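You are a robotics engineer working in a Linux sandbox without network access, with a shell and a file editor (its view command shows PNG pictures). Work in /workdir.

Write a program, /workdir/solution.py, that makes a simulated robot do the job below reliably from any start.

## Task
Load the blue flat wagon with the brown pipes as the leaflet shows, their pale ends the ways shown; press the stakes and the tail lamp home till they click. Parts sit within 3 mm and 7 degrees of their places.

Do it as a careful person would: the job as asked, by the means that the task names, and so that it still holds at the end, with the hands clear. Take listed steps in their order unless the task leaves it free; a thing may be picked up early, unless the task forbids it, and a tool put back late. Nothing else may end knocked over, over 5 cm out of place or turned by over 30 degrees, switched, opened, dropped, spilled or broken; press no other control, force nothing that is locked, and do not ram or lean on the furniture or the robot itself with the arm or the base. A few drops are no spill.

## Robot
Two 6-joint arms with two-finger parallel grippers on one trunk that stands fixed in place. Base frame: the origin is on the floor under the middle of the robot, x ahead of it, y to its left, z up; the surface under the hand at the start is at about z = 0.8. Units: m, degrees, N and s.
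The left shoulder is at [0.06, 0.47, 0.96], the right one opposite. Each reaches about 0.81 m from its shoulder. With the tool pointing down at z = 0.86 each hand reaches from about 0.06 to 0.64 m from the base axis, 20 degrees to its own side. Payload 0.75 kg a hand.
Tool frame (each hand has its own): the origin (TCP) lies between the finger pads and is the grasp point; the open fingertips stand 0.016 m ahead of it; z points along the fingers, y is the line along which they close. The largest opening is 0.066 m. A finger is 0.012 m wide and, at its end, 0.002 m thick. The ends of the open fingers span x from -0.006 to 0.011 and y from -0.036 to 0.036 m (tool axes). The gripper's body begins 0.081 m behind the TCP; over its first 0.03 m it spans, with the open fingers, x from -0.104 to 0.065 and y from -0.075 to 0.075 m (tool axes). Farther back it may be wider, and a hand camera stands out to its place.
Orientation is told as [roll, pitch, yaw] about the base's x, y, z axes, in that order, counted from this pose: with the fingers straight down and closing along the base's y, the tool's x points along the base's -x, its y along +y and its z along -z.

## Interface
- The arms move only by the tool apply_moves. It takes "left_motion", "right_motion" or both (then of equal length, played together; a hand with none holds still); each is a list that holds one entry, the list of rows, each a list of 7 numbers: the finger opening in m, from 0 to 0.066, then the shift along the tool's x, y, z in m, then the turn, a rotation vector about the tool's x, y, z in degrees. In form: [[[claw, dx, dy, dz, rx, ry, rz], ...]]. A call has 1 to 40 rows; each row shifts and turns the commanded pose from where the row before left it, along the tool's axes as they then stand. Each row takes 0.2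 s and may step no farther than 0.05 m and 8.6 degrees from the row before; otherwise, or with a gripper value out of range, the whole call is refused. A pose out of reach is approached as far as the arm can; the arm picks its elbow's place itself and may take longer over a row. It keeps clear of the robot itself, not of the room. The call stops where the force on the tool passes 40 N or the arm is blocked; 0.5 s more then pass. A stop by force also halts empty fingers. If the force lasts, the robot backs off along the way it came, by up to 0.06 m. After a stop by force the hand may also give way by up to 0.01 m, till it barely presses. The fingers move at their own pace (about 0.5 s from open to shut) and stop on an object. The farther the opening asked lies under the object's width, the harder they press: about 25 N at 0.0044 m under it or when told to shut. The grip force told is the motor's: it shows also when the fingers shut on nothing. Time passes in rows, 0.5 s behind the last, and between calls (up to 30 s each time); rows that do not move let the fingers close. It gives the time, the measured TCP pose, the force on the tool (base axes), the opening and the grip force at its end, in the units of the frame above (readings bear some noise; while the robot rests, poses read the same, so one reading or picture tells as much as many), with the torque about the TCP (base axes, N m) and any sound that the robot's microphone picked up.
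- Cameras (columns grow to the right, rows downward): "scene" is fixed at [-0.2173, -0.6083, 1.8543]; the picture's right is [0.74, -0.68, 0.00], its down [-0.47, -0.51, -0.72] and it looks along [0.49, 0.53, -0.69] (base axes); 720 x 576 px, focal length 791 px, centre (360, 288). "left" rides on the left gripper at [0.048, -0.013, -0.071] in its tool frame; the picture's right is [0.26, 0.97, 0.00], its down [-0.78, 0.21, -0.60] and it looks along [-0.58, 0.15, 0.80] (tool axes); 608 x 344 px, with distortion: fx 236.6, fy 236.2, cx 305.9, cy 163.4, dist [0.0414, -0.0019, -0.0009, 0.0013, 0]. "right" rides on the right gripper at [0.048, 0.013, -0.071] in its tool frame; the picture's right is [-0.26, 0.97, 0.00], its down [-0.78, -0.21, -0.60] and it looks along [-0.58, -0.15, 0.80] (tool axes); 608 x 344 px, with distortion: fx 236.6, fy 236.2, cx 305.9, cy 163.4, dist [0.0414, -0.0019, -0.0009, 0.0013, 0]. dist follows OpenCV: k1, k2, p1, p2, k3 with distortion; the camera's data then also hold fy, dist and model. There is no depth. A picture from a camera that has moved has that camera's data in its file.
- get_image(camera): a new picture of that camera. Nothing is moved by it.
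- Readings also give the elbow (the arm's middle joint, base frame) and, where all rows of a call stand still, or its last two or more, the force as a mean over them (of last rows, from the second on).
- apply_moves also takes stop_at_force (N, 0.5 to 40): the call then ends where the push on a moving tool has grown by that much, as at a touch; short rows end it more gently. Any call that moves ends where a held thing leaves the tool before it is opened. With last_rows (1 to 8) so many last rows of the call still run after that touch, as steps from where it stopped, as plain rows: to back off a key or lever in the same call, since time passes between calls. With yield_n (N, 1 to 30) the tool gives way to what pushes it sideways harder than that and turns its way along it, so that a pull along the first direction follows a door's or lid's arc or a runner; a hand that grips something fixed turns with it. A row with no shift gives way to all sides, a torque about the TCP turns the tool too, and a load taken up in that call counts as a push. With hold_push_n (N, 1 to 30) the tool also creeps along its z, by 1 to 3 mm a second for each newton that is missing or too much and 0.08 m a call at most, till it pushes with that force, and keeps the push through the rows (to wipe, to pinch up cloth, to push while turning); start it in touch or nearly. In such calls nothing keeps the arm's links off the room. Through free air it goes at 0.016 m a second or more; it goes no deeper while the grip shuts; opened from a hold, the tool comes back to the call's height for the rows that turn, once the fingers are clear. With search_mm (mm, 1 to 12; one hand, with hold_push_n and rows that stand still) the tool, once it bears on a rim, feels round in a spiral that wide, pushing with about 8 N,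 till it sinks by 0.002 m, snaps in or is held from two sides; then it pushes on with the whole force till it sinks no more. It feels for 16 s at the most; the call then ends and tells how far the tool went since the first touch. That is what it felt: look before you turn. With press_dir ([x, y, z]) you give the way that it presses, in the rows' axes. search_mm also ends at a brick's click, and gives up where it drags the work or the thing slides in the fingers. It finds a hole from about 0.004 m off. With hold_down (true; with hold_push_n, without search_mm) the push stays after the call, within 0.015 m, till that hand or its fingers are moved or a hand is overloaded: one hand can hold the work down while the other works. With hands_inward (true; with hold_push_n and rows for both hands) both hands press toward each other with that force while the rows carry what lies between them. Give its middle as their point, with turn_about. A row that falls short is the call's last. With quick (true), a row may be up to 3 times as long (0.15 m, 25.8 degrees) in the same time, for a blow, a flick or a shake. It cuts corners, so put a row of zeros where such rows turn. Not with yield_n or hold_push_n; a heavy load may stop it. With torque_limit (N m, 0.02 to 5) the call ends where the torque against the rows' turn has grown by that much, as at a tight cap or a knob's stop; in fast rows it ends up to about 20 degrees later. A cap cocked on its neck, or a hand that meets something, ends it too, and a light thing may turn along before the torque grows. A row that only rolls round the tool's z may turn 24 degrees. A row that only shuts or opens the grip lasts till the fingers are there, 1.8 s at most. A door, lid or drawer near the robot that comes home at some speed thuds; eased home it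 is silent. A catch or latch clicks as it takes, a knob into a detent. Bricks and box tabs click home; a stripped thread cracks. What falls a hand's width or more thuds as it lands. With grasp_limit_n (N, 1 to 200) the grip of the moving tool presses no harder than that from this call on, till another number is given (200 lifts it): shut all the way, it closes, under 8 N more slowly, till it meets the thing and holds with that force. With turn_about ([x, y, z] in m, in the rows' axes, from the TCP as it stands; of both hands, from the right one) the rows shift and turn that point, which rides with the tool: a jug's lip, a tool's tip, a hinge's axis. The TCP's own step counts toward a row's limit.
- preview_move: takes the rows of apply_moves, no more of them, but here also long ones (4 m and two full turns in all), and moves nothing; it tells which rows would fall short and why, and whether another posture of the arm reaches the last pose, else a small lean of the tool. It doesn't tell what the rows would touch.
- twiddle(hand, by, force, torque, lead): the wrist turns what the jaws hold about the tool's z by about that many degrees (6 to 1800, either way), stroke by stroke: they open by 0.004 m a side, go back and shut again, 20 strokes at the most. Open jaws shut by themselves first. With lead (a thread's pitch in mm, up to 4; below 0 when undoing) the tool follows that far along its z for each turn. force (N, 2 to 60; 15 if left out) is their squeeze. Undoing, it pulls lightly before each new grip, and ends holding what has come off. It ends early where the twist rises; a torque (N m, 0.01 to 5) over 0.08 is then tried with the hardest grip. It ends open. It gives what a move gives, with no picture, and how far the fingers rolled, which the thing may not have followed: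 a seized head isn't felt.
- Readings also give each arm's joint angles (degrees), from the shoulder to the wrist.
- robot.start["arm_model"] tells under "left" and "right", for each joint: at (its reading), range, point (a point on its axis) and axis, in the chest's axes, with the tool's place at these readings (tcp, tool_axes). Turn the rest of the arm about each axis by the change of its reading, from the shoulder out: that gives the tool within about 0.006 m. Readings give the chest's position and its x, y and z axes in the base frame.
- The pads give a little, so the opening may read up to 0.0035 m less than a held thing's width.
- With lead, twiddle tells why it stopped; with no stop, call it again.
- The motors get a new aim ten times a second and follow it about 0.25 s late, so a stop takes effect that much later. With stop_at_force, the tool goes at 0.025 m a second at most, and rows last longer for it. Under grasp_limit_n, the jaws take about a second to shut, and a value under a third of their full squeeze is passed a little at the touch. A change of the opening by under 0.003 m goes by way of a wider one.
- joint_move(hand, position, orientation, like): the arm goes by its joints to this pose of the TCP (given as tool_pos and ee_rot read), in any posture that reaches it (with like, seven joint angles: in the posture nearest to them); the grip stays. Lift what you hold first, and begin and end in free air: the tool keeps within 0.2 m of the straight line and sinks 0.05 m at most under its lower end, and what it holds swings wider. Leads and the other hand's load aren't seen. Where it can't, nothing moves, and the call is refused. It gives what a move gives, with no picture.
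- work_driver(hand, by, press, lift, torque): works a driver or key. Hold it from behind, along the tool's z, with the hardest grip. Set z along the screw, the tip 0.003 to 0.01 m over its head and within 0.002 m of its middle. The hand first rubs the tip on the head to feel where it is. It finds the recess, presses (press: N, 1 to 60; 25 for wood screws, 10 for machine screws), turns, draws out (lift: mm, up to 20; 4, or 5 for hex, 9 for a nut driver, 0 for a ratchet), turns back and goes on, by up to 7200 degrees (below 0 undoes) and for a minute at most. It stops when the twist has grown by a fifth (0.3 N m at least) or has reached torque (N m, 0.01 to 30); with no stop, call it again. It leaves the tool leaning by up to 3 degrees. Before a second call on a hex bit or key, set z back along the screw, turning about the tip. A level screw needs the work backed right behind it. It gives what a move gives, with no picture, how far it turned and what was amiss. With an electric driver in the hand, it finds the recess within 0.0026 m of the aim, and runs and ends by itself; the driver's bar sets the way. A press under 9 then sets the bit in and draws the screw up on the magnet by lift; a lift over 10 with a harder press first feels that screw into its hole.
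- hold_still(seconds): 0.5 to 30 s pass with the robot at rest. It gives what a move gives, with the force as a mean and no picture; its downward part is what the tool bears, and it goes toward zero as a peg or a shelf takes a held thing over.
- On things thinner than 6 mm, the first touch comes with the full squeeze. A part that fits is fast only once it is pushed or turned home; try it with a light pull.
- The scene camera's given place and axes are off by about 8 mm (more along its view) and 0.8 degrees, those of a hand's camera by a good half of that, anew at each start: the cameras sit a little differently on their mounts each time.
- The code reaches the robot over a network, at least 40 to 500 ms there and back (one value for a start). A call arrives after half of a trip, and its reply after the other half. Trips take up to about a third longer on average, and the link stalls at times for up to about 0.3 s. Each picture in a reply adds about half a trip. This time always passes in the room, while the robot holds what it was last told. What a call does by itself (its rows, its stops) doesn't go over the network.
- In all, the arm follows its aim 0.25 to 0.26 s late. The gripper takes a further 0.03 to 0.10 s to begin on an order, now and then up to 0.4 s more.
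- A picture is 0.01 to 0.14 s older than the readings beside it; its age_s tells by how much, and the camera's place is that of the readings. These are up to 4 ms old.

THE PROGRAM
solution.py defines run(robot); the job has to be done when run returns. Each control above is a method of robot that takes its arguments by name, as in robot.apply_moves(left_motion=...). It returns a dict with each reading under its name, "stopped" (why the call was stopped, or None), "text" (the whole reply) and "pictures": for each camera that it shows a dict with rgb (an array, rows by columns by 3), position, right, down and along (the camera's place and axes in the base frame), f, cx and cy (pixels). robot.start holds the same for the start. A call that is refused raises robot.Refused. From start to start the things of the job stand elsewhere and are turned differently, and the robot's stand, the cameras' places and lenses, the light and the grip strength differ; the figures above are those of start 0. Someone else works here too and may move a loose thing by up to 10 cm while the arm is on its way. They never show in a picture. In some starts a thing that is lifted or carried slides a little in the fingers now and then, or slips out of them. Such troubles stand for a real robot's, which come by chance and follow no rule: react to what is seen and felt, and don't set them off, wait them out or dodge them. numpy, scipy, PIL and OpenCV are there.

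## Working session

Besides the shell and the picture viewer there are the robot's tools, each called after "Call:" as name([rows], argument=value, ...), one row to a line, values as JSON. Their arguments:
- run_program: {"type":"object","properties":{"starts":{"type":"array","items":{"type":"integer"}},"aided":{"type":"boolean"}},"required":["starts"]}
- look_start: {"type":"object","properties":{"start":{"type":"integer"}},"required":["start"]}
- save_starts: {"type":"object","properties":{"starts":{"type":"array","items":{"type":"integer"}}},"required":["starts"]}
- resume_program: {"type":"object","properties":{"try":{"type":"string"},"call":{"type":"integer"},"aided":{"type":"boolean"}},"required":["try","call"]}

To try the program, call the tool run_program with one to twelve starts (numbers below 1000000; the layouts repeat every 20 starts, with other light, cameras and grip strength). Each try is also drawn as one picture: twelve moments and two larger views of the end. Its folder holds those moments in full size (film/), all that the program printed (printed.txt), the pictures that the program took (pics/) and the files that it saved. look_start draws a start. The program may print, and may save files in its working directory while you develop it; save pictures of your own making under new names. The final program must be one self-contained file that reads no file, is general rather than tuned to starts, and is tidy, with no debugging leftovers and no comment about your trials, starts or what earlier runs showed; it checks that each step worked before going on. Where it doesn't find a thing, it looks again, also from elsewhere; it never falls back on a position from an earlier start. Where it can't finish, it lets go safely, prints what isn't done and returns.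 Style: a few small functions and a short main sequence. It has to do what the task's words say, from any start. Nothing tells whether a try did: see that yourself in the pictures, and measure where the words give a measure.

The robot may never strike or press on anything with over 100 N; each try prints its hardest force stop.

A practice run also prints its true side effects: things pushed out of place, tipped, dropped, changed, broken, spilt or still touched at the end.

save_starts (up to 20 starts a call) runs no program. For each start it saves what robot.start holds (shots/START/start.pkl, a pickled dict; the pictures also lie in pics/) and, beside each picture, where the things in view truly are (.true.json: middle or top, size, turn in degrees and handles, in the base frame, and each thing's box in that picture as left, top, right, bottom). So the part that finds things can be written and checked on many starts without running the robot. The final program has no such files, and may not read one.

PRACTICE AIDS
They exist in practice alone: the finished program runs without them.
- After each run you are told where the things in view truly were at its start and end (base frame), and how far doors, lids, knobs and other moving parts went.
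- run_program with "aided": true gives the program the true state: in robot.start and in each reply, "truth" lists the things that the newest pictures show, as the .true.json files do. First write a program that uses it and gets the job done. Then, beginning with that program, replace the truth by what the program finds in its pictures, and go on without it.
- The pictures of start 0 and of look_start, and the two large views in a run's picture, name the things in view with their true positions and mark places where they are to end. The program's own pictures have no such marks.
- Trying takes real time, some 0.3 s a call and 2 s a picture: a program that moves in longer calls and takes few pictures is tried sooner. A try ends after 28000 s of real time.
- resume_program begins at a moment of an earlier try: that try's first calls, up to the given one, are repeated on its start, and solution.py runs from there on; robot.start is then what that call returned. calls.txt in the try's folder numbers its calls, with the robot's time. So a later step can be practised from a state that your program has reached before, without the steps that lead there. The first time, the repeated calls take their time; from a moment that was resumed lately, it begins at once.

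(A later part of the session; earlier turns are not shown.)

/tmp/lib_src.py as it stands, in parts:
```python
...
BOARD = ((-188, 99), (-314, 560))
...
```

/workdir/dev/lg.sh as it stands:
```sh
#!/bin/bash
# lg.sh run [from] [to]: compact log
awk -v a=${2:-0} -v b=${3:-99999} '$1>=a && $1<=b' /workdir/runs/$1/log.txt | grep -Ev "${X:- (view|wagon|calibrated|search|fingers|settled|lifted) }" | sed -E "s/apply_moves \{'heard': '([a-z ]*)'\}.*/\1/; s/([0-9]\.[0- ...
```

Call:
run_program(starts=[20,26,32,21,33,23,31,29,22,24], aided=true)

```text
start 20: the program ran to its end; ended at 3838 s after 1416 calls; force stops 0; side effects: none; picture: runs/013_start20/film.png
truly, at the start (base frame, m): brown pipe middle [0.33, -0.13, 0.83], turned -90.0 degrees; brown pipe middle [0.377, -0.13, 0.83], turned -90.0 degrees; wooden saddle middle [0.568, 0.113, 0.82], turned 28.0 degrees; wooden saddle middle [0.349, 0.04, 0.82], turned -85.0 degrees; brown pipe middle [0.424, -0.13, 0.83], turned -90.0 degrees; brown pipe middle [0.471, -0.13, 0.83], turned -90.0 degrees; wooden saddle middle [0.544, 0.012, 0.82], turned 2.0 degrees; wooden saddle middle [0.396, -0.017, 0.82], turned 89.0 degrees; brown pipe middle [0.518, -0.13, 0.83], turned -90.0 degrees; brown pipe middle [0.565, -0.13, 0.83], turned -90.0 degrees; yellow stake middle [0.35, 0.325, 0.854], turned -90.0 degrees; yellow stake middle [0.35, 0.279, 0.854], turned -90.0 degrees; yellow stake middle [0.35, 0.233, 0.854], turned -90.0 degrees; yellow stake middle [0.35, 0.187, 0.854], turned -90.0 degrees; red tail lamp middle [0.361, 0.438, 0.826], turned 168.0 degrees; blue flat wagon middle [0.492, 0.096, 0.855], turned -90.0 degrees
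truly, at the end (base frame, m): brown pipe middle [0.511, 0.101, 0.883], turned -89.0 degrees; brown pipe middle [0.474, 0.096, 0.882], turned -89.0 degrees; wooden saddle middle [0.617, 0.108, 0.807], turned -109.0 degrees; wooden saddle middle [0.492, 0.137, 0.899], turned -89.0 degrees; brown pipe middle [0.511, 0.098, 0.91], turned 91.0 degrees; brown pipe middle [0.474, 0.088, 0.909], turned 91.0 degrees; wooden saddle middle [0.566, 0.066, 0.848], turned 0.0 degrees; wooden saddle middle [0.493, 0.053, 0.9], turned 91.0 degrees; brown pipe middle [0.425, -0.121, 0.83], turned -90.0 degrees; brown pipe middle [0.566, -0.13, 0.83], turned -90.0 degrees; yellow stake middle [0.53, 0.138, 0.907], turned -125.0 degrees; yellow stake middle [0.455, 0.053, 0.906], turned -100.0 degrees; yellow stake middle [0.454, 0.137, 0.906], turned -89.0 degrees; yellow stake middle [0.531, 0.054, 0.907], turned -101.0 degrees; red tail lamp middle [0.361, 0.438, 0.826], turned 168.0 degrees; leaflet middle [0.502, 0.448, 0.947], turned -92.0 degrees
truly, parts that move: blue flat wagon second wheelset turns from 0 (shut) to 360 (open) degrees: 0 at the start, -1 to 4.2 on the way, 4.2 at the end; signal arm turns from 0 (shut) to 45 (open) degrees: -0 at the start, -0 to -0 on the way, -0 at the end; blue flat wagon first wheelset turns from 0 (shut) to 360 (open) degrees: 0 at the start, -2.4 to 2.5 on the way, 2 at the end; signal lever turns from 0 (shut) to 45 (open) degrees: -0 at the start, -0 to -0 on the way, -0 at the end; green locomotive second wheelset turns from 0 (shut) to 360 (open) degrees: -0 at the start, -0 to -0 on the way, -0 at the end
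the fingers did not get the saddle
the fingers did not get the saddle
the fingers did not get the saddle
the saddle is not where it was
the saddle is not where it was
the saddle is not where it was
the saddle is not where it was
the saddle is not where it was
the saddle is not where it was
the saddle is not where it was
the saddle is not where it was
the saddle is not where it was
the saddle is not where it was
the saddle is not where it was
the saddle is not where it was
the saddle is not where it was
the pipe does not go in
the pipe does not go in
the pipe does not go in
the pipe does not go in
the pipe does not go in
the pipe does not go in
the pipe does not go in
the pipe does not go in
Not finished: a pipe could not be put in place. Still to go on the wagon: pipe, saddle, saddle, pipe, pipe, lamp.
3838 1416 317

start 26: the program ran to its end; ended at 903 s after 389 calls; force stops 0; side effects: none; picture: runs/013_start26/film.png
truly, at the start (base frame, m): brown pipe middle [0.33, -0.13, 0.83], turned -90.0 degrees; brown pipe middle [0.377, -0.13, 0.83], turned -90.0 degrees; wooden saddle middle [0.366, 0.115, 0.82], turned 81.0 degrees; wooden saddle middle [0.364, 0.08, 0.82], turned -90.0 degrees; brown pipe middle [0.424, -0.13, 0.83], turned -90.0 degrees; brown pipe middle [0.471, -0.13, 0.83], turned -90.0 degrees; wooden saddle middle [0.565, 0.018, 0.82], turned 36.0 degrees; wooden saddle middle [0.349, 0.018, 0.82], turned -100.0 degrees; brown pipe middle [0.518, -0.13, 0.83], turned -90.0 degrees; brown pipe middle [0.565, -0.13, 0.83], turned -90.0 degrees; yellow stake middle [0.35, 0.325, 0.854], turned -90.0 degrees; yellow stake middle [0.35, 0.279, 0.854], turned -90.0 degrees; yellow stake middle [0.35, 0.233, 0.854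], turned -90.0 degrees; yellow stake middle [0.35, 0.187, 0.854], turned -90.0 degrees; red tail lamp middle [0.35, 0.38, 0.826], turned -90.0 degrees; pipe loading board middle [0.447, 0.22, 0.831], turned -90.0 degrees
truly, at the end (base frame, m): brown pipe middle [0.51, 0.094, 0.881], turned -90.0 degrees; brown pipe middle [0.473, 0.094, 0.881], turned -90.0 degrees; wooden saddle middle [0.492, 0.137, 0.898], turned 90.0 degrees; wooden saddle middle [0.492, 0.053, 0.925], turned -90.0 degrees; brown pipe middle [0.51, 0.094, 0.908], turned 90.0 degrees; brown pipe middle [0.473, 0.094, 0.908], turned 90.0 degrees; wooden saddle middle [0.574, 0.028, 0.821], turned 67.0 degrees; wooden saddle middle [0.492, 0.053, 0.898], turned -90.0 degrees; brown pipe middle [0.518, -0.13, 0.83], turned -90.0 degrees; brown pipe middle [0.565, -0.13, 0.83], turned -90.0 degrees; yellow stake middle [0.53, 0.136, 0.906], turned -116.0 degrees; yellow stake middle [0.454, 0.053, 0.906], turned -101.0 degrees; yellow stake middle [0.454, 0.137, 0.906], turned -90.0 degrees; yellow stake middle [0.53, 0.052, 0.906], turned -127.0 degrees; red tail lamp middle [0.35, 0.38, 0.826], turned -90.0 degrees; leaflet middle [0.493, 0.446, 0.947], turned -90.0 degrees
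truly, parts that move: signal lever turns from 0 (shut) to 45 (open) degrees: -0 at the start, -0 to -0 on the way, -0 at the end; blue flat wagon second wheelset turns from 0 (shut) to 360 (open) degrees: 3.3 at the start, 3.2 to 3.3 on the way, 3.2 at the end
the fingers did not get the saddle
the fingers did not get the saddle
no saddle can be brought to its place
the fingers did not get the saddle
Not finished: no saddle can be brought to its place. Still to go on the wagon: saddle, pipe, pipe, lamp.
903 389 88

start 32: the program crashed; ended at 1710 s after 677 calls; force stops 0; side effects: pw pipe5 is still touched; pw board is still touched; picture: runs/013_start32/film.png
truly, at the start (base frame, m): brown pipe middle [0.33, -0.13, 0.83], turned -90.0 degrees; brown pipe middle [0.377, -0.13, 0.83], turned -90.0 degrees; wooden saddle middle [0.577, -0.005, 0.82], turned -123.0 degrees; wooden saddle middle [0.364, 0.08, 0.82], turned -90.0 degrees; brown pipe middle [0.424, -0.13, 0.83], turned -90.0 degrees; brown pipe middle [0.471, -0.13, 0.83], turned -90.0 degrees; wooden saddle middle [0.364, 0.032, 0.82], turned -90.0 degrees; wooden saddle middle [0.393, 0.114, 0.82], turned -97.0 degrees; brown pipe middle [0.518, -0.13, 0.83], turned -90.0 degrees; brown pipe middle [0.565, -0.13, 0.83], turned -90.0 degrees; yellow stake middle [0.35, 0.325, 0.854], turned -90.0 degrees; yellow stake middle [0.35, 0.279, 0.854], turned -90.0 degrees; yellow stake middle [0.35, 0.233, 0.854], turned -90.0 degrees; yellow stake middle [0.35, 0.187, 0.854], turned -90.0 degrees; red tail lamp middle [0.352, 0.414, 0.826], turned -116.0 degrees; blue flat wagon middle [0.492, 0.096, 0.855], turned -90.0 degrees
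truly, at the end (base frame, m): brown pipe middle [0.511, 0.091, 0.881], turned -90.0 degrees; brown pipe middle [0.474, 0.093, 0.881], turned -90.0 degrees; wooden saddle middle [0.493, 0.136, 0.925], turned 90.0 degrees; wooden saddle middle [0.493, 0.137, 0.898], turned -90.0 degrees; brown pipe middle [0.511, 0.096, 0.908], turned 90.0 degrees; brown pipe middle [0.474, 0.101, 0.908], turned 90.0 degrees; wooden saddle middle [0.493, 0.053, 0.925], turned -90.0 degrees; wooden saddle middle [0.493, 0.053, 0.898], turned -90.0 degrees; brown pipe middle [0.425, 0.177, 0.849], turned -85.0 degrees; brown pipe middle [0.512, 0.093, 0.935], turned -90.0 degrees; yellow stake middle [0.531, 0.136, 0.906], turned -126.0 degrees; yellow stake middle [0.455, 0.053, 0.906], turned -102.0 degrees; yellow stake middle [0.531, 0.052, 0.906], turned -116.0 degrees; yellow stake middle [0.455, 0.136, 0.906], turned -78.0 degrees; red tail lamp middle [0.352, 0.414, 0.826], turned -116.0 degrees; pipe loading board middle [0.447, 0.22, 0.831], turned -90.0 degrees
truly, parts that move: blue flat wagon second wheelset turns from 0 (shut) to 360 (open) degrees: 0 at the start, 0 to 3.8 on the way, 1.1 at the end; signal arm turns from 0 (shut) to 45 (open) degrees: -0 at the start, -0 to 17.7 on the way, 17.7 at the end; signal lever turns from 0 (shut) to 45 (open) degrees: -0 at the start, -0 to 17.7 on the way, 17.7 at the end
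the fingers did not get the saddle
the saddle is not where it was
the pipe does not go in
the pipe does not go in
the place is out of reach
solution.py:274: RuntimeWarning: invalid value encountered in cast
  cv2.circle(image, np.int32(pixel).tolist(), int(size) + 1, 0, -1)
Traceback (most recent call last):
  File "solution.py", line 1482, in run
    bring_home(bench, home)
    ~~~~~~~~~~^^^^^^^^^^^^^
  File "solution.py", line 1457, in bring_home
    bench.find_missing(last_seen)
    ~~~~~~~~~~~~~~~~~~^^^^^^^^^^^
  File "solution.py", line 1033, in find_missing
    self.search(maps)
    ~~~~~~~~~~~^^^^^^
  File "solution.py", line 1023, in search
    colours.erase(part.balls()[:, :3], part.balls()[:, 3])
    ~~~~~~~~~~~~~^^^^^^^^^^^^^^^^^^^^^^^^^^^^^^^^^^^^^^^^^
  File "solution.py", line 274, in erase
    cv2.circle(image, np.int32(pixel).tolist(), int(size) + 1, 0, -1)
                                                ~~~^^^^^^
ValueError: cannot convert float NaN to integer

start 21: the program ran to its end; ended at 982 s after 428 calls; force stops 0; side effects: none; picture: runs/013_start21/film.png
truly, at the start (base frame, m): brown pipe middle [0.33, -0.13, 0.83], turned -90.0 degrees; brown pipe middle [0.377, -0.13, 0.83], turned -90.0 degrees; wooden saddle middle [0.403, 0.135, 0.82], turned -76.0 degrees; wooden saddle middle [0.331, 0.097, 0.82], turned 176.0 degrees; brown pipe middle [0.424, -0.13, 0.83], turned -90.0 degrees; brown pipe middle [0.471, -0.13, 0.83], turned -90.0 degrees; wooden saddle middle [0.364, 0.032, 0.82], turned -90.0 degrees; wooden saddle middle [0.578, 0.051, 0.82], turned 154.0 degrees; brown pipe middle [0.518, -0.13, 0.83], turned -90.0 degrees; brown pipe middle [0.565, -0.13, 0.83], turned -90.0 degrees;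 yellow stake middle [0.35, 0.325, 0.854], turned -90.0 degrees; yellow stake middle [0.35, 0.279, 0.854], turned -90.0 degrees; yellow stake middle [0.35, 0.233, 0.854], turned -90.0 degrees; yellow stake middle [0.35, 0.187, 0.854], turned -90.0 degrees; red tail lamp middle [0.332, 0.457, 0.826], turned 41.0 degrees; pipe loading board middle [0.447, 0.22, 0.831], turned -90.0 degrees
truly, at the end (base frame, m): brown pipe middle [0.511, 0.096, 0.881], turned -90.0 degrees; brown pipe middle [0.474, 0.093, 0.881], turned -90.0 degrees; wooden saddle middle [0.494, 0.052, 0.925], turned -90.0 degrees; wooden saddle middle [0.493, 0.136, 0.898], turned -90.0 degrees; brown pipe middle [0.511, 0.094, 0.908], turned 90.0 degrees; brown pipe middle [0.474, 0.093, 0.908], turned 90.0 degrees; wooden saddle middle [0.493, 0.052, 0.898], turned -90.0 degrees; wooden saddle middle [0.585, 0.051, 0.821], turned 51.0 degrees; brown pipe middle [0.518, -0.13, 0.83], turned -90.0 degrees; brown pipe middle [0.565, -0.13, 0.83], turned -90.0 degrees; yellow stake middle [0.455, 0.052, 0.906], turned -114.0 degrees; yellow stake middle [0.455, 0.136, 0.906], turned -90.0 degrees; yellow stake middle [0.531, 0.052, 0.906], turned -101.0 degrees; yellow stake middle [0.531, 0.136, 0.906], turned -101.0 degrees; red tail lamp middle [0.332, 0.457, 0.826], turned 41.0 degrees; leaflet middle [0.493, 0.446, 0.947], turned -90.0 degrees
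truly, parts that move: blue flat wagon first wheelset turns from 0 (shut) to 360 (open) degrees: -0 at the start, -0 to 2.7 on the way, 2.1 at the end; signal arm turns from 0 (shut) to 45 (open) degrees: -0 at the start, -0 to -0 on the way, -0 at the end; signal lever turns from 0 (shut) to 45 (open) degrees: -0 at the start, -0 to -0 on the way, -0 at the end; green locomotive second wheelset turns from 0 (shut) to 360 (open) degrees: -0 at the start, -0 to -0 on the way, -0 at the end; blue flat wagon second wheelset turns from 0 (shut) to 360 (open) degrees: 3.5 at the start, 2.9 to 3.5 on the way, 2.9 at the end
the fingers did not get the saddle
the saddle is not where it was
the saddle is not where it was
the saddle is not where it was
Not finished: no saddle can be brought to its place. Still to go on the wagon: saddle, pipe, pipe, lamp.
982 428 99

start 33: the program ran to its end; ended at 1064 s after 516 calls; force stops 0; side effects: none; picture: runs/013_start33/film.png
truly, at the start (base frame, m): brown pipe middle [0.38, -0.13, 0.83], turned -90.0 degrees; brown pipe middle [0.427, -0.13, 0.83], turned -90.0 degrees; wooden saddle middle [0.453, 0.143, 0.82], turned 67.0 degrees; wooden saddle middle [0.414, 0.08, 0.82], turned -90.0 degrees; brown pipe middle [0.474, -0.13, 0.83], turned -90.0 degrees; brown pipe middle [0.521, -0.13, 0.83], turned -90.0 degrees; wooden saddle middle [0.39, 0.017, 0.82], turned 99.0 degrees; wooden saddle middle [0.414, -0.016, 0.82], turned -90.0 degrees; brown pipe middle [0.635, 0.044, 0.825], turned 74.0 degrees; brown pipe middle [0.629, -0.153, 0.825], turned -35.0 degrees; yellow stake middle [0.4, 0.325, 0.854], turned -90.0 degrees; yellow stake middle [0.4, 0.279, 0.854], turned -90.0 degrees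; yellow stake middle [0.4, 0.233, 0.854], turned -90.0 degrees; yellow stake middle [0.4, 0.187, 0.854], turned -90.0 degrees; red tail lamp middle [0.409, 0.423, 0.826], turned -15.0 degrees; blue flat wagon middle [0.542, 0.096, 0.855], turned -90.0 degrees
truly, at the end (base frame, m): brown pipe middle [0.56, 0.094, 0.881], turned -90.0 degrees; brown pipe middle [0.523, 0.094, 0.882], turned -90.0 degrees; wooden saddle middle [0.541, 0.137, 0.925], turned 90.0 degrees; wooden saddle middle [0.541, 0.137, 0.898], turned -90.0 degrees; brown pipe middle [0.523, 0.094, 0.908], turned 90.0 degrees; brown pipe middle [0.56, 0.095, 0.935], turned -90.0 degrees; wooden saddle middle [0.542, 0.053, 0.925], turned 90.0 degrees; wooden saddle middle [0.542, 0.053, 0.898], turned -90.0 degrees; brown pipe middle [0.64, 0.082, 0.825], turned 61.0 degrees; brown pipe middle [0.56, 0.096, 0.908], turned 90.0 degrees; yellow stake middle [0.504, 0.053, 0.906], turned -127.0 degrees; yellow stake middle [0.504, 0.137, 0.906], turned -101.0 degrees; yellow stake middle [0.58, 0.137, 0.906], turned -78.0 degrees; yellow stake middle [0.58, 0.053, 0.906], turned -124.0 degrees; red tail lamp middle [0.409, 0.423, 0.826], turned -15.0 degrees; leaflet middle [0.543, 0.446, 0.947], turned -90.0 degrees
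truly, parts that move: blue flat wagon first wheelset turns from 0 (shut) to 360 (open) degrees: -0 at the start, -0 to -0 on the way, 0 at the end; signal arm turns from 0 (shut) to 45 (open) degrees: -0 at the start, -0 to -0 on the way, -0 at the end; blue flat wagon second wheelset turns from 0 (shut) to 360 (open) degrees: 3.2 at the start, 3.2 to 5.3 on the way, 5.3 at the end; signal lever turns from 0 (shut) to 45 (open) degrees: -0 at the start, -0 to -0 on the way, -0 at the end
no pipe can be brought to its place
the fingers did not get the pipe
Not finished: no pipe is to be found. Still to go on the wagon: pipe, lamp.
1064 516 105

start 23: the program ran to its end; ended at 1285 s after 541 calls; force stops 1, the hardest at 44 N; side effects: none; picture: runs/013_start23/film.png
truly, at the start (base frame, m): brown pipe middle [0.28, -0.13, 0.83], turned -90.0 degrees; brown pipe middle [0.327, -0.13, 0.83], turned -90.0 degrees; wooden saddle middle [0.346, 0.174, 0.82], turned 163.0 degrees; wooden saddle middle [0.314, 0.08, 0.82], turned -90.0 degrees; brown pipe middle [0.374, -0.13, 0.83], turned -90.0 degrees; brown pipe middle [0.421, -0.13, 0.83], turned -90.0 degrees; wooden saddle middle [0.314, 0.032, 0.82], turned -90.0 degrees; wooden saddle middle [0.314, -0.016, 0.82], turned -90.0 degrees; brown pipe middle [0.468, -0.13, 0.83], turned -90.0 degrees; brown pipe middle [0.515, -0.13, 0.83], turned -90.0 degrees; yellow stake middle [0.3, 0.325, 0.854], turned -90.0 degrees; yellow stake middle [0.3, 0.279, 0.854], turned -90.0 degrees; yellow stake middle [0.3, 0.233, 0.854], turned -90.0 degrees; yellow stake middle [0.3, 0.187, 0.854], turned -90.0 degrees; red tail lamp middle [0.314, 0.362, 0.826], turned -169.0 degrees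; blue flat wagon middle [0.442, 0.096, 0.855], turned -90.0 degrees
truly, at the end (base frame, m): brown pipe middle [0.461, 0.175, 0.878], turned -91.0 degrees; brown pipe middle [0.424, 0.181, 0.883], turned -91.0 degrees; wooden saddle middle [0.444, 0.132, 0.897], turned -91.0 degrees; wooden saddle middle [0.45, 0.215, 0.926], turned -90.0 degrees; brown pipe middle [0.465, 0.181, 0.904], turned 89.0 degrees; brown pipe middle [0.438, 0.25, 0.901], turned 70.0 degrees; wooden saddle middle [0.448, 0.131, 0.922], turned -91.0 degrees; wooden saddle middle [0.446, 0.216, 0.897], turned -91.0 degrees; brown pipe middle [0.402, 0.335, 0.869], turned -56.0 degrees; brown pipe middle [0.468, 0.162, 0.932], turned -93.0 degrees; yellow stake middle [0.408, 0.132, 0.91], turned -90.0 degrees; yellow stake middle [0.409, 0.216, 0.91], turned -89.0 degrees; red tail lamp middle [0.316, 0.439, 0.826], turned -169.0 degrees; leaflet middle [0.444, 0.522, 0.947], turned -90.0 degrees; pipe loading board middle [0.399, 0.298, 0.831], turned -90.0 degrees; blue flat wagon first wheelset middle [0.438, 0.239, 0.837], turned to -16.1 degrees (shut 0.0, open 360.0)
truly, parts that move: signal lever turns from 0 (shut) to 45 (open) degrees: -0 at the start, -0 to -0 on the way, -0 at the end; blue flat wagon second wheelset turns from 0 (shut) to 360 (open) degrees: 2.7 at the start, -1.3 to 2.7 on the way, -1.3 at the end; green locomotive coupling loop turns from 0 (shut) to 50 (open) degrees: -0 at the start, -0 to -0 on the way, -0 at the end; blue flat wagon first wheelset turns from 0 (shut) to 360 (open) degrees: -16.1 at the start, -16.1 to -16.1 on the way, -16.1 at the end
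the fingers did not get the lamp
the fingers did not get the lamp
the fingers did not get the lamp
the fingers did not get the lamp
Not finished: the left arm was stopped (stopped in row 16 (left hand): the force on the tool passed its limit at 44 N (the readings are from after the stop); the commanded pose is now the measured one). Still to go on the wagon: lamp.
1285 541 98

start 31: the program ran to its end; ended at 1367 s after 631 calls; force stops 0; side effects: none; picture: runs/013_start31/film.png
truly, at the start (base frame, m): brown pipe middle [0.43, -0.13, 0.83], turned -90.0 degrees; brown pipe middle [0.477, -0.13, 0.83], turned -90.0 degrees; wooden saddle middle [0.433, 0.137, 0.82], turned 100.0 degrees; wooden saddle middle [0.464, 0.08, 0.82], turned -90.0 degrees; brown pipe middle [0.524, -0.13, 0.83], turned -90.0 degrees; brown pipe middle [0.571, -0.13, 0.83], turned -90.0 degrees; wooden saddle middle [0.464, 0.032, 0.82], turned -90.0 degrees; wooden saddle middle [0.464, -0.016, 0.82], turned -90.0 degrees; brown pipe middle [0.618, -0.13, 0.83], turned -90.0 degrees; brown pipe middle [0.665, -0.13, 0.83], turned -90.0 degrees; yellow stake middle [0.45, 0.325, 0.854], turned -90.0 degrees; yellow stake middle [0.45, 0.279, 0.854], turned -90.0 degrees; yellow stake middle [0.45, 0.233, 0.854], turned -90.0 degrees; yellow stake middle [0.45, 0.187, 0.854], turned -90.0 degrees; red tail lamp middle [0.475, 0.466, 0.826], turned 26.0 degrees; blue flat wagon middle [0.592, 0.096, 0.855], turned -90.0 degrees
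truly, at the end (base frame, m): brown pipe middle [0.611, 0.096, 0.881], turned -90.0 degrees; brown pipe middle [0.574, 0.097, 0.882], turned -90.0 degrees; wooden saddle middle [0.593, 0.137, 0.898], turned 90.0 degrees; wooden saddle middle [0.593, 0.138, 0.925], turned -90.0 degrees; brown pipe middle [0.612, 0.093, 0.908], turned 90.0 degrees; brown pipe middle [0.575, 0.091, 0.908], turned 90.0 degrees; wooden saddle middle [0.593, 0.054, 0.925], turned -90.0 degrees; wooden saddle middle [0.593, 0.053, 0.898], turned -90.0 degrees; brown pipe middle [0.611, 0.099, 0.935], turned -90.0 degrees; brown pipe middle [0.574, 0.097, 0.935], turned -90.0 degrees; yellow stake middle [0.555, 0.137, 0.906], turned -97.0 degrees; yellow stake middle [0.555, 0.053, 0.906], turned -114.0 degrees; yellow stake middle [0.631, 0.137, 0.906], turned 174.0 degrees; yellow stake middle [0.631, 0.053, 0.906], turned 148.0 degrees; red tail lamp middle [0.593, -0.004, 0.879], turned -3.0 degrees; leaflet middle [0.593, 0.446, 0.947], turned -90.0 degrees
truly, parts that move: signal arm turns from 0 (shut) to 45 (open) degrees: -0 at the start, -0 to -0 on the way, -0 at the end; blue flat wagon second wheelset turns from 0 (shut) to 360 (open) degrees: 2.4 at the start, -1.8 to 3.1 on the way, -0.9 at the end; signal lever turns from 0 (shut) to 45 (open) degrees: -0 at the start, -0 to -0 on the way, -0 at the end
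the saddle is not where it was
1367 631 106

start 29: the program ran to its end; ended at 1561 s after 720 calls; force stops 0; side effects: none; picture: runs/013_start29/film.png
truly, at the start (base frame, m): brown pipe middle [0.28, -0.13, 0.83], turned -90.0 degrees; brown pipe middle [0.327, -0.13, 0.83], turned -90.0 degrees; wooden saddle middle [0.386, 0.013, 0.82], turned -2.0 degrees; wooden saddle middle [0.314, 0.08, 0.82], turned -90.0 degrees; brown pipe middle [0.374, -0.13, 0.83], turned -90.0 degrees; brown pipe middle [0.421, -0.13, 0.83], turned -90.0 degrees; wooden saddle middle [0.314, 0.032, 0.82], turned -90.0 degrees; wooden saddle middle [0.314, -0.016, 0.82], turned -90.0 degrees; brown pipe middle [0.468, -0.13, 0.83], turned -90.0 degrees; brown pipe middle [0.515, -0.13, 0.83], turned -90.0 degrees; yellow stake middle [0.3, 0.325, 0.854], turned -90.0 degrees; yellow stake middle [0.3, 0.279, 0.854], turned -90.0 degrees; yellow stake middle [0.3, 0.233, 0.854], turned -90.0 degrees; yellow stake middle [0.3, 0.187, 0.854], turned -90.0 degrees; red tail lamp middle [0.353, 0.17, 0.826], turned 172.0 degrees; signal arm middle [0.561, -0.158, 1.0], turned to -0.0 degrees (shut 0.0, open 45.0)
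truly, at the end (base frame, m): brown pipe middle [0.461, 0.095, 0.881], turned -90.0 degrees; brown pipe middle [0.424, 0.093, 0.881], turned -90.0 degrees; wooden saddle middle [0.443, 0.136, 0.925], turned 90.0 degrees; wooden saddle middle [0.443, 0.053, 0.898], turned 90.0 degrees; brown pipe middle [0.461, 0.1, 0.908], turned 90.0 degrees; brown pipe middle [0.424, 0.095, 0.908], turned 90.0 degrees; wooden saddle middle [0.443, 0.137, 0.898], turned -90.0 degrees; wooden saddle middle [0.443, 0.052, 0.925], turned -90.0 degrees; brown pipe middle [0.54, 0.094, 0.847], turned -23.0 degrees; brown pipe middle [0.462, 0.079, 0.935], turned -90.0 degrees; yellow stake middle [0.481, 0.052, 0.906], turned -114.0 degrees; yellow stake middle [0.481, 0.136, 0.906], turned -92.0 degrees; yellow stake middle [0.405, 0.052, 0.906], turned -89.0 degrees; yellow stake middle [0.405, 0.136, 0.906], turned -78.0 degrees; red tail lamp middle [0.353, 0.17, 0.826], turned 172.0 degrees; leaflet middle [0.443, 0.446, 0.947], turned -90.0 degrees
truly, parts that move: signal arm turns from 0 (shut) to 45 (open) degrees: -0 at the start, -0 to -0 on the way, -0 at the end; blue flat wagon second wheelset turns from 0 (shut) to 360 (open) degrees: 0 at the start, 0 to 2.5 on the way, 1.5 at the end; signal lever turns from 0 (shut) to 45 (open) degrees: -0 at the start, -0 to -0 on the way, -0 at the end
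the fingers did not get the saddle
the saddle is not where it was
the pipe does not go in
the pipe does not go in
the pipe does not go in
Not finished: no pipe can be brought to its place. Still to go on the wagon: pipe, lamp.
1561 720 172

start 22: the program ran to its end; ended at 1107 s after 535 calls; force stops 0; side effects: none; picture: runs/013_start22/film.png
truly, at the start (base frame, m): brown pipe middle [0.38, -0.08, 0.83], turned -90.0 degrees; brown pipe middle [0.427, -0.08, 0.83], turned -90.0 degrees; wooden saddle middle [0.429, 0.189, 0.82], turned -122.0 degrees; wooden saddle middle [0.414, 0.13, 0.82], turned -90.0 degrees; brown pipe middle [0.474, -0.08, 0.83], turned -90.0 degrees; brown pipe middle [0.521, -0.08, 0.83], turned -90.0 degrees; wooden saddle middle [0.426, 0.071, 0.82], turned 76.0 degrees; wooden saddle middle [0.414, 0.034, 0.82], turned -90.0 degrees; brown pipe middle [0.568, -0.08, 0.83], turned -90.0 degrees; brown pipe middle [0.615, -0.08, 0.83], turned -90.0 degrees; yellow stake middle [0.4, 0.375, 0.854], turned -90.0 degrees; yellow stake middle [0.4, 0.329, 0.854], turned -90.0 degrees; yellow stake middle [0.4, 0.283, 0.854], turned -90.0 degrees; yellow stake middle [0.4, 0.237, 0.854], turned -90.0 degrees; red tail lamp middle [0.391, 0.45, 0.826], turned 25.0 degrees; blue flat wagon middle [0.542, 0.146, 0.855], turned -90.0 degrees
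truly, at the end (base frame, m): brown pipe middle [0.562, 0.145, 0.881], turned -90.0 degrees; brown pipe middle [0.525, 0.144, 0.881], turned -90.0 degrees; wooden saddle middle [0.543, 0.103, 0.898], turned -90.0 degrees; wooden saddle middle [0.543, 0.187, 0.925], turned -90.0 degrees; brown pipe middle [0.561, 0.146, 0.908], turned 90.0 degrees; brown pipe middle [0.524, 0.146, 0.908], turned 90.0 degrees; wooden saddle middle [0.543, 0.103, 0.925], turned -90.0 degrees; brown pipe middle [0.562, 0.145, 0.935], turned -90.0 degrees; brown pipe middle [0.525, 0.145, 0.935], turned -90.0 degrees; yellow stake middle [0.505, 0.187, 0.906], turned -114.0 degrees; yellow stake middle [0.581, 0.188, 0.906], turned -65.0 degrees; yellow stake middle [0.505, 0.103, 0.906], turned -89.0 degrees; yellow stake middle [0.581, 0.104, 0.906], turned -115.0 degrees; red tail lamp middle [0.543, 0.046, 0.879], turned -46.0 degrees; leaflet middle [0.543, 0.496, 0.947], turned -90.0 degrees; pipe loading board middle [0.497, 0.27, 0.831], turned -90.0 degrees
truly, parts that move: signal arm turns from 0 (shut) to 45 (open) degrees: -0 at the start, -0 to -0 on the way, -0 at the end; signal lever turns from 0 (shut) to 45 (open) degrees: -0 at the start, -0 to -0 on the way, -0 at the end; blue flat wagon second wheelset turns from 0 (shut) to 360 (open) degrees: 2.7 at the start, -1.8 to 3.1 on the way, -1.6 at the end
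1106 535 97

start 24: the program ran to its end; ended at 9 s after 6 calls; force stops 0; side effects: none; picture: runs/013_start24/film.png
truly, at the start (base frame, m): brown pipe middle [0.33, -0.13, 0.83], turned -90.0 degrees; brown pipe middle [0.377, -0.13, 0.83], turned -90.0 degrees; wooden saddle middle [0.364, 0.128, 0.82], turned -90.0 degrees; wooden saddle middle [0.364, 0.08, 0.82], turned -90.0 degrees; brown pipe middle [0.424, -0.13, 0.83], turned -90.0 degrees; brown pipe middle [0.471, -0.13, 0.83], turned -90.0 degrees; wooden saddle middle [0.404, 0.036, 0.82], turned 93.0 degrees; wooden saddle middle [0.364, -0.016, 0.82], turned -90.0 degrees; brown pipe middle [0.518, -0.13, 0.83], turned -90.0 degrees; brown pipe middle [0.565, -0.13, 0.83], turned -90.0 degrees; yellow stake middle [0.35, 0.325, 0.854], turned -90.0 degrees; yellow stake middle [0.35, 0.279, 0.854], turned -90.0 degrees; yellow stake middle [0.35, 0.233, 0.854], turned -90.0 degrees; yellow stake middle [0.35, 0.187, 0.854], turned -90.0 degrees; red tail lamp middle [0.358, 0.455, 0.826], turned -8.0 degrees; blue flat wagon middle [0.492, 0.096, 0.855], turned -90.0 degrees
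truly, at the end (base frame, m): brown pipe middle [0.33, -0.13, 0.83], turned -90.0 degrees; brown pipe middle [0.377, -0.13, 0.83], turned -90.0 degrees; wooden saddle middle [0.364, 0.128, 0.82], turned -90.0 degrees; wooden saddle middle [0.364, 0.08, 0.82], turned -90.0 degrees; brown pipe middle [0.424, -0.13, 0.83], turned -90.0 degrees; brown pipe middle [0.471, -0.13, 0.83], turned -90.0 degrees; wooden saddle middle [0.404, 0.036, 0.82], turned 93.0 degrees; wooden saddle middle [0.364, -0.016, 0.82], turned -90.0 degrees; brown pipe middle [0.518, -0.13, 0.83], turned -90.0 degrees; brown pipe middle [0.565, -0.13, 0.83], turned -90.0 degrees; yellow stake middle [0.35, 0.325, 0.854], turned -90.0 degrees; yellow stake middle [0.35, 0.279, 0.854], turned -90.0 degrees; yellow stake middle [0.35, 0.233, 0.854], turned -90.0 degrees; yellow stake middle [0.35, 0.187, 0.854], turned -90.0 degrees; red tail lamp middle [0.358, 0.455, 0.826], turned -8.0 degrees; blue flat wagon middle [0.492, 0.096, 0.855], turned -90.0 degrees
Not finished: the left camera does not show the fingers. Still to go on the wagon: stake, stake, stake, stake, pipe, pipe, saddle, saddle, pipe, pipe, saddle, saddle, pipe, pipe, lamp.
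8 6 5
```

```bash
cd /workdir; awk 'NR%12==1' /tmp/mon.txt | tr '\n' ';'; echo
export X=" (view|wagon|calibrated|search|fingers|lifted|local|found|route) "; n=$(grep -n "plan lamp" runs/013_start23/log.txt | head -1 | cut -d: -f2 | cut -d' ' -f1); W=170 dev/lg.sh 013_start23 $n 999 | head -60; grep -i "gripped" runs/013_start2[23]/log.txt runs/013_start31/log.txt | awk '{print $4}' | tr '\n' ' '
```

```text
15:14:55 337 0.83 1;15:20:56 1852 2.29 19;15:26:56 1817 0.60 19;15:32:57 1747 0.44 19;15:38:57 1343 0.31 14;15:44:57 842 0.20 7;15:50:58 840 0.17 7;15:56:59 700 0.31 5;16:02:59 505 0.04 3;16:08:59 501 0.00 3;16:15:00 489 0.05 3;16:21:00 484 0.02 3;16:27:00 483 0.09 3;16:33:01 485 0.01 3;16:39:01 486 0.12 3;16:45:01 481 0.00 3;16:51:02 305 0.08 1;16:57:02 291 0.00 1;17:03:03 292 0.00 1;17:09:03 294 0.02 1;
429 inspect pipe [1.45 .82 .91] [.13 0 .24] .64 .72
429 plan lamp left 8.16 True [3.66 0 -.75] [-128.25 266.94 11.83] [0 -99 64.4] [0 1 0]
433 before lamp [.43 .08 -.28] .58 .84
441 gripped 0 [-29.01 -9.3 18.01] [-.7 -1.2 1.4]
452 plan lamp left 8.15 True [3.66 0 -.75] [-128.08 267.12 12.14] [0 -99 64.4] [0 1 0]
455 before lamp [-.07 -.11 -.25] .59 .84
463 gripped 0 [-35.86 -10.33 14.59] [-.7 -1 .8]
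474 plan lamp left 8.2 True [3.66 0 -.75] [-127.73 267 11.42] [0 -99 64.4] [0 1 0]
477 before lamp [.27 .29 -.22] .59 .85
485 gripped 0 [-41.46 -12.82 11.59] [-.7 -.1 .9]
496 plan lamp left 8.19 True [3.66 0 -.75] [-127.8 266.84 11.57] [0 -99 64.4] [0 1 0]
499 before lamp [.25 .44 -.24] .59 .85
507 gripped 0 [-45.58 -12.4 7.54] [.5 -1 1.4]
538 reply apply_moves {'stopped': 'stopped in row 16 (left hand): the force on the tool passed its limit at 44 N (the readings are from after the stop); the commanded pos
539 reply joint_move {'stops so far': '1, the hardest at 44 N'} ['stops so far: 1, the hardest at 44 N']
540 reply apply_moves {'stops so far': '1, the hardest at 44 N'} ['stops so far: 1, the hardest at 44 N']
541 reply apply_moves {'stops so far': '1, the hardest at 44 N'} ['stops so far: 1, the hardest at 44 N']
6.80 6.50 6.80 6.80 21.10 20.80 13.00 13.00 21.10 20.80 21.10 13.00 13.00 20.80 21.10 21.10 21.10 20.80 13.30 13.30 12.90 6.50 6.70 6.60 6.60 21.00 21.10 12.90 12.90 21.10 21.00 12.90 12.90 21.00 21.10 0.00 0.00 0.00 0.00 6.20 6.50 6.80 6.50 20.80 20.80 21.10 21.10 13.00 13.00 21.10 21.10 20.80 21.10 20.80 20.80 12.70 12.70 20.80 21.10 21.10 20.80 13.30 13.30 
```

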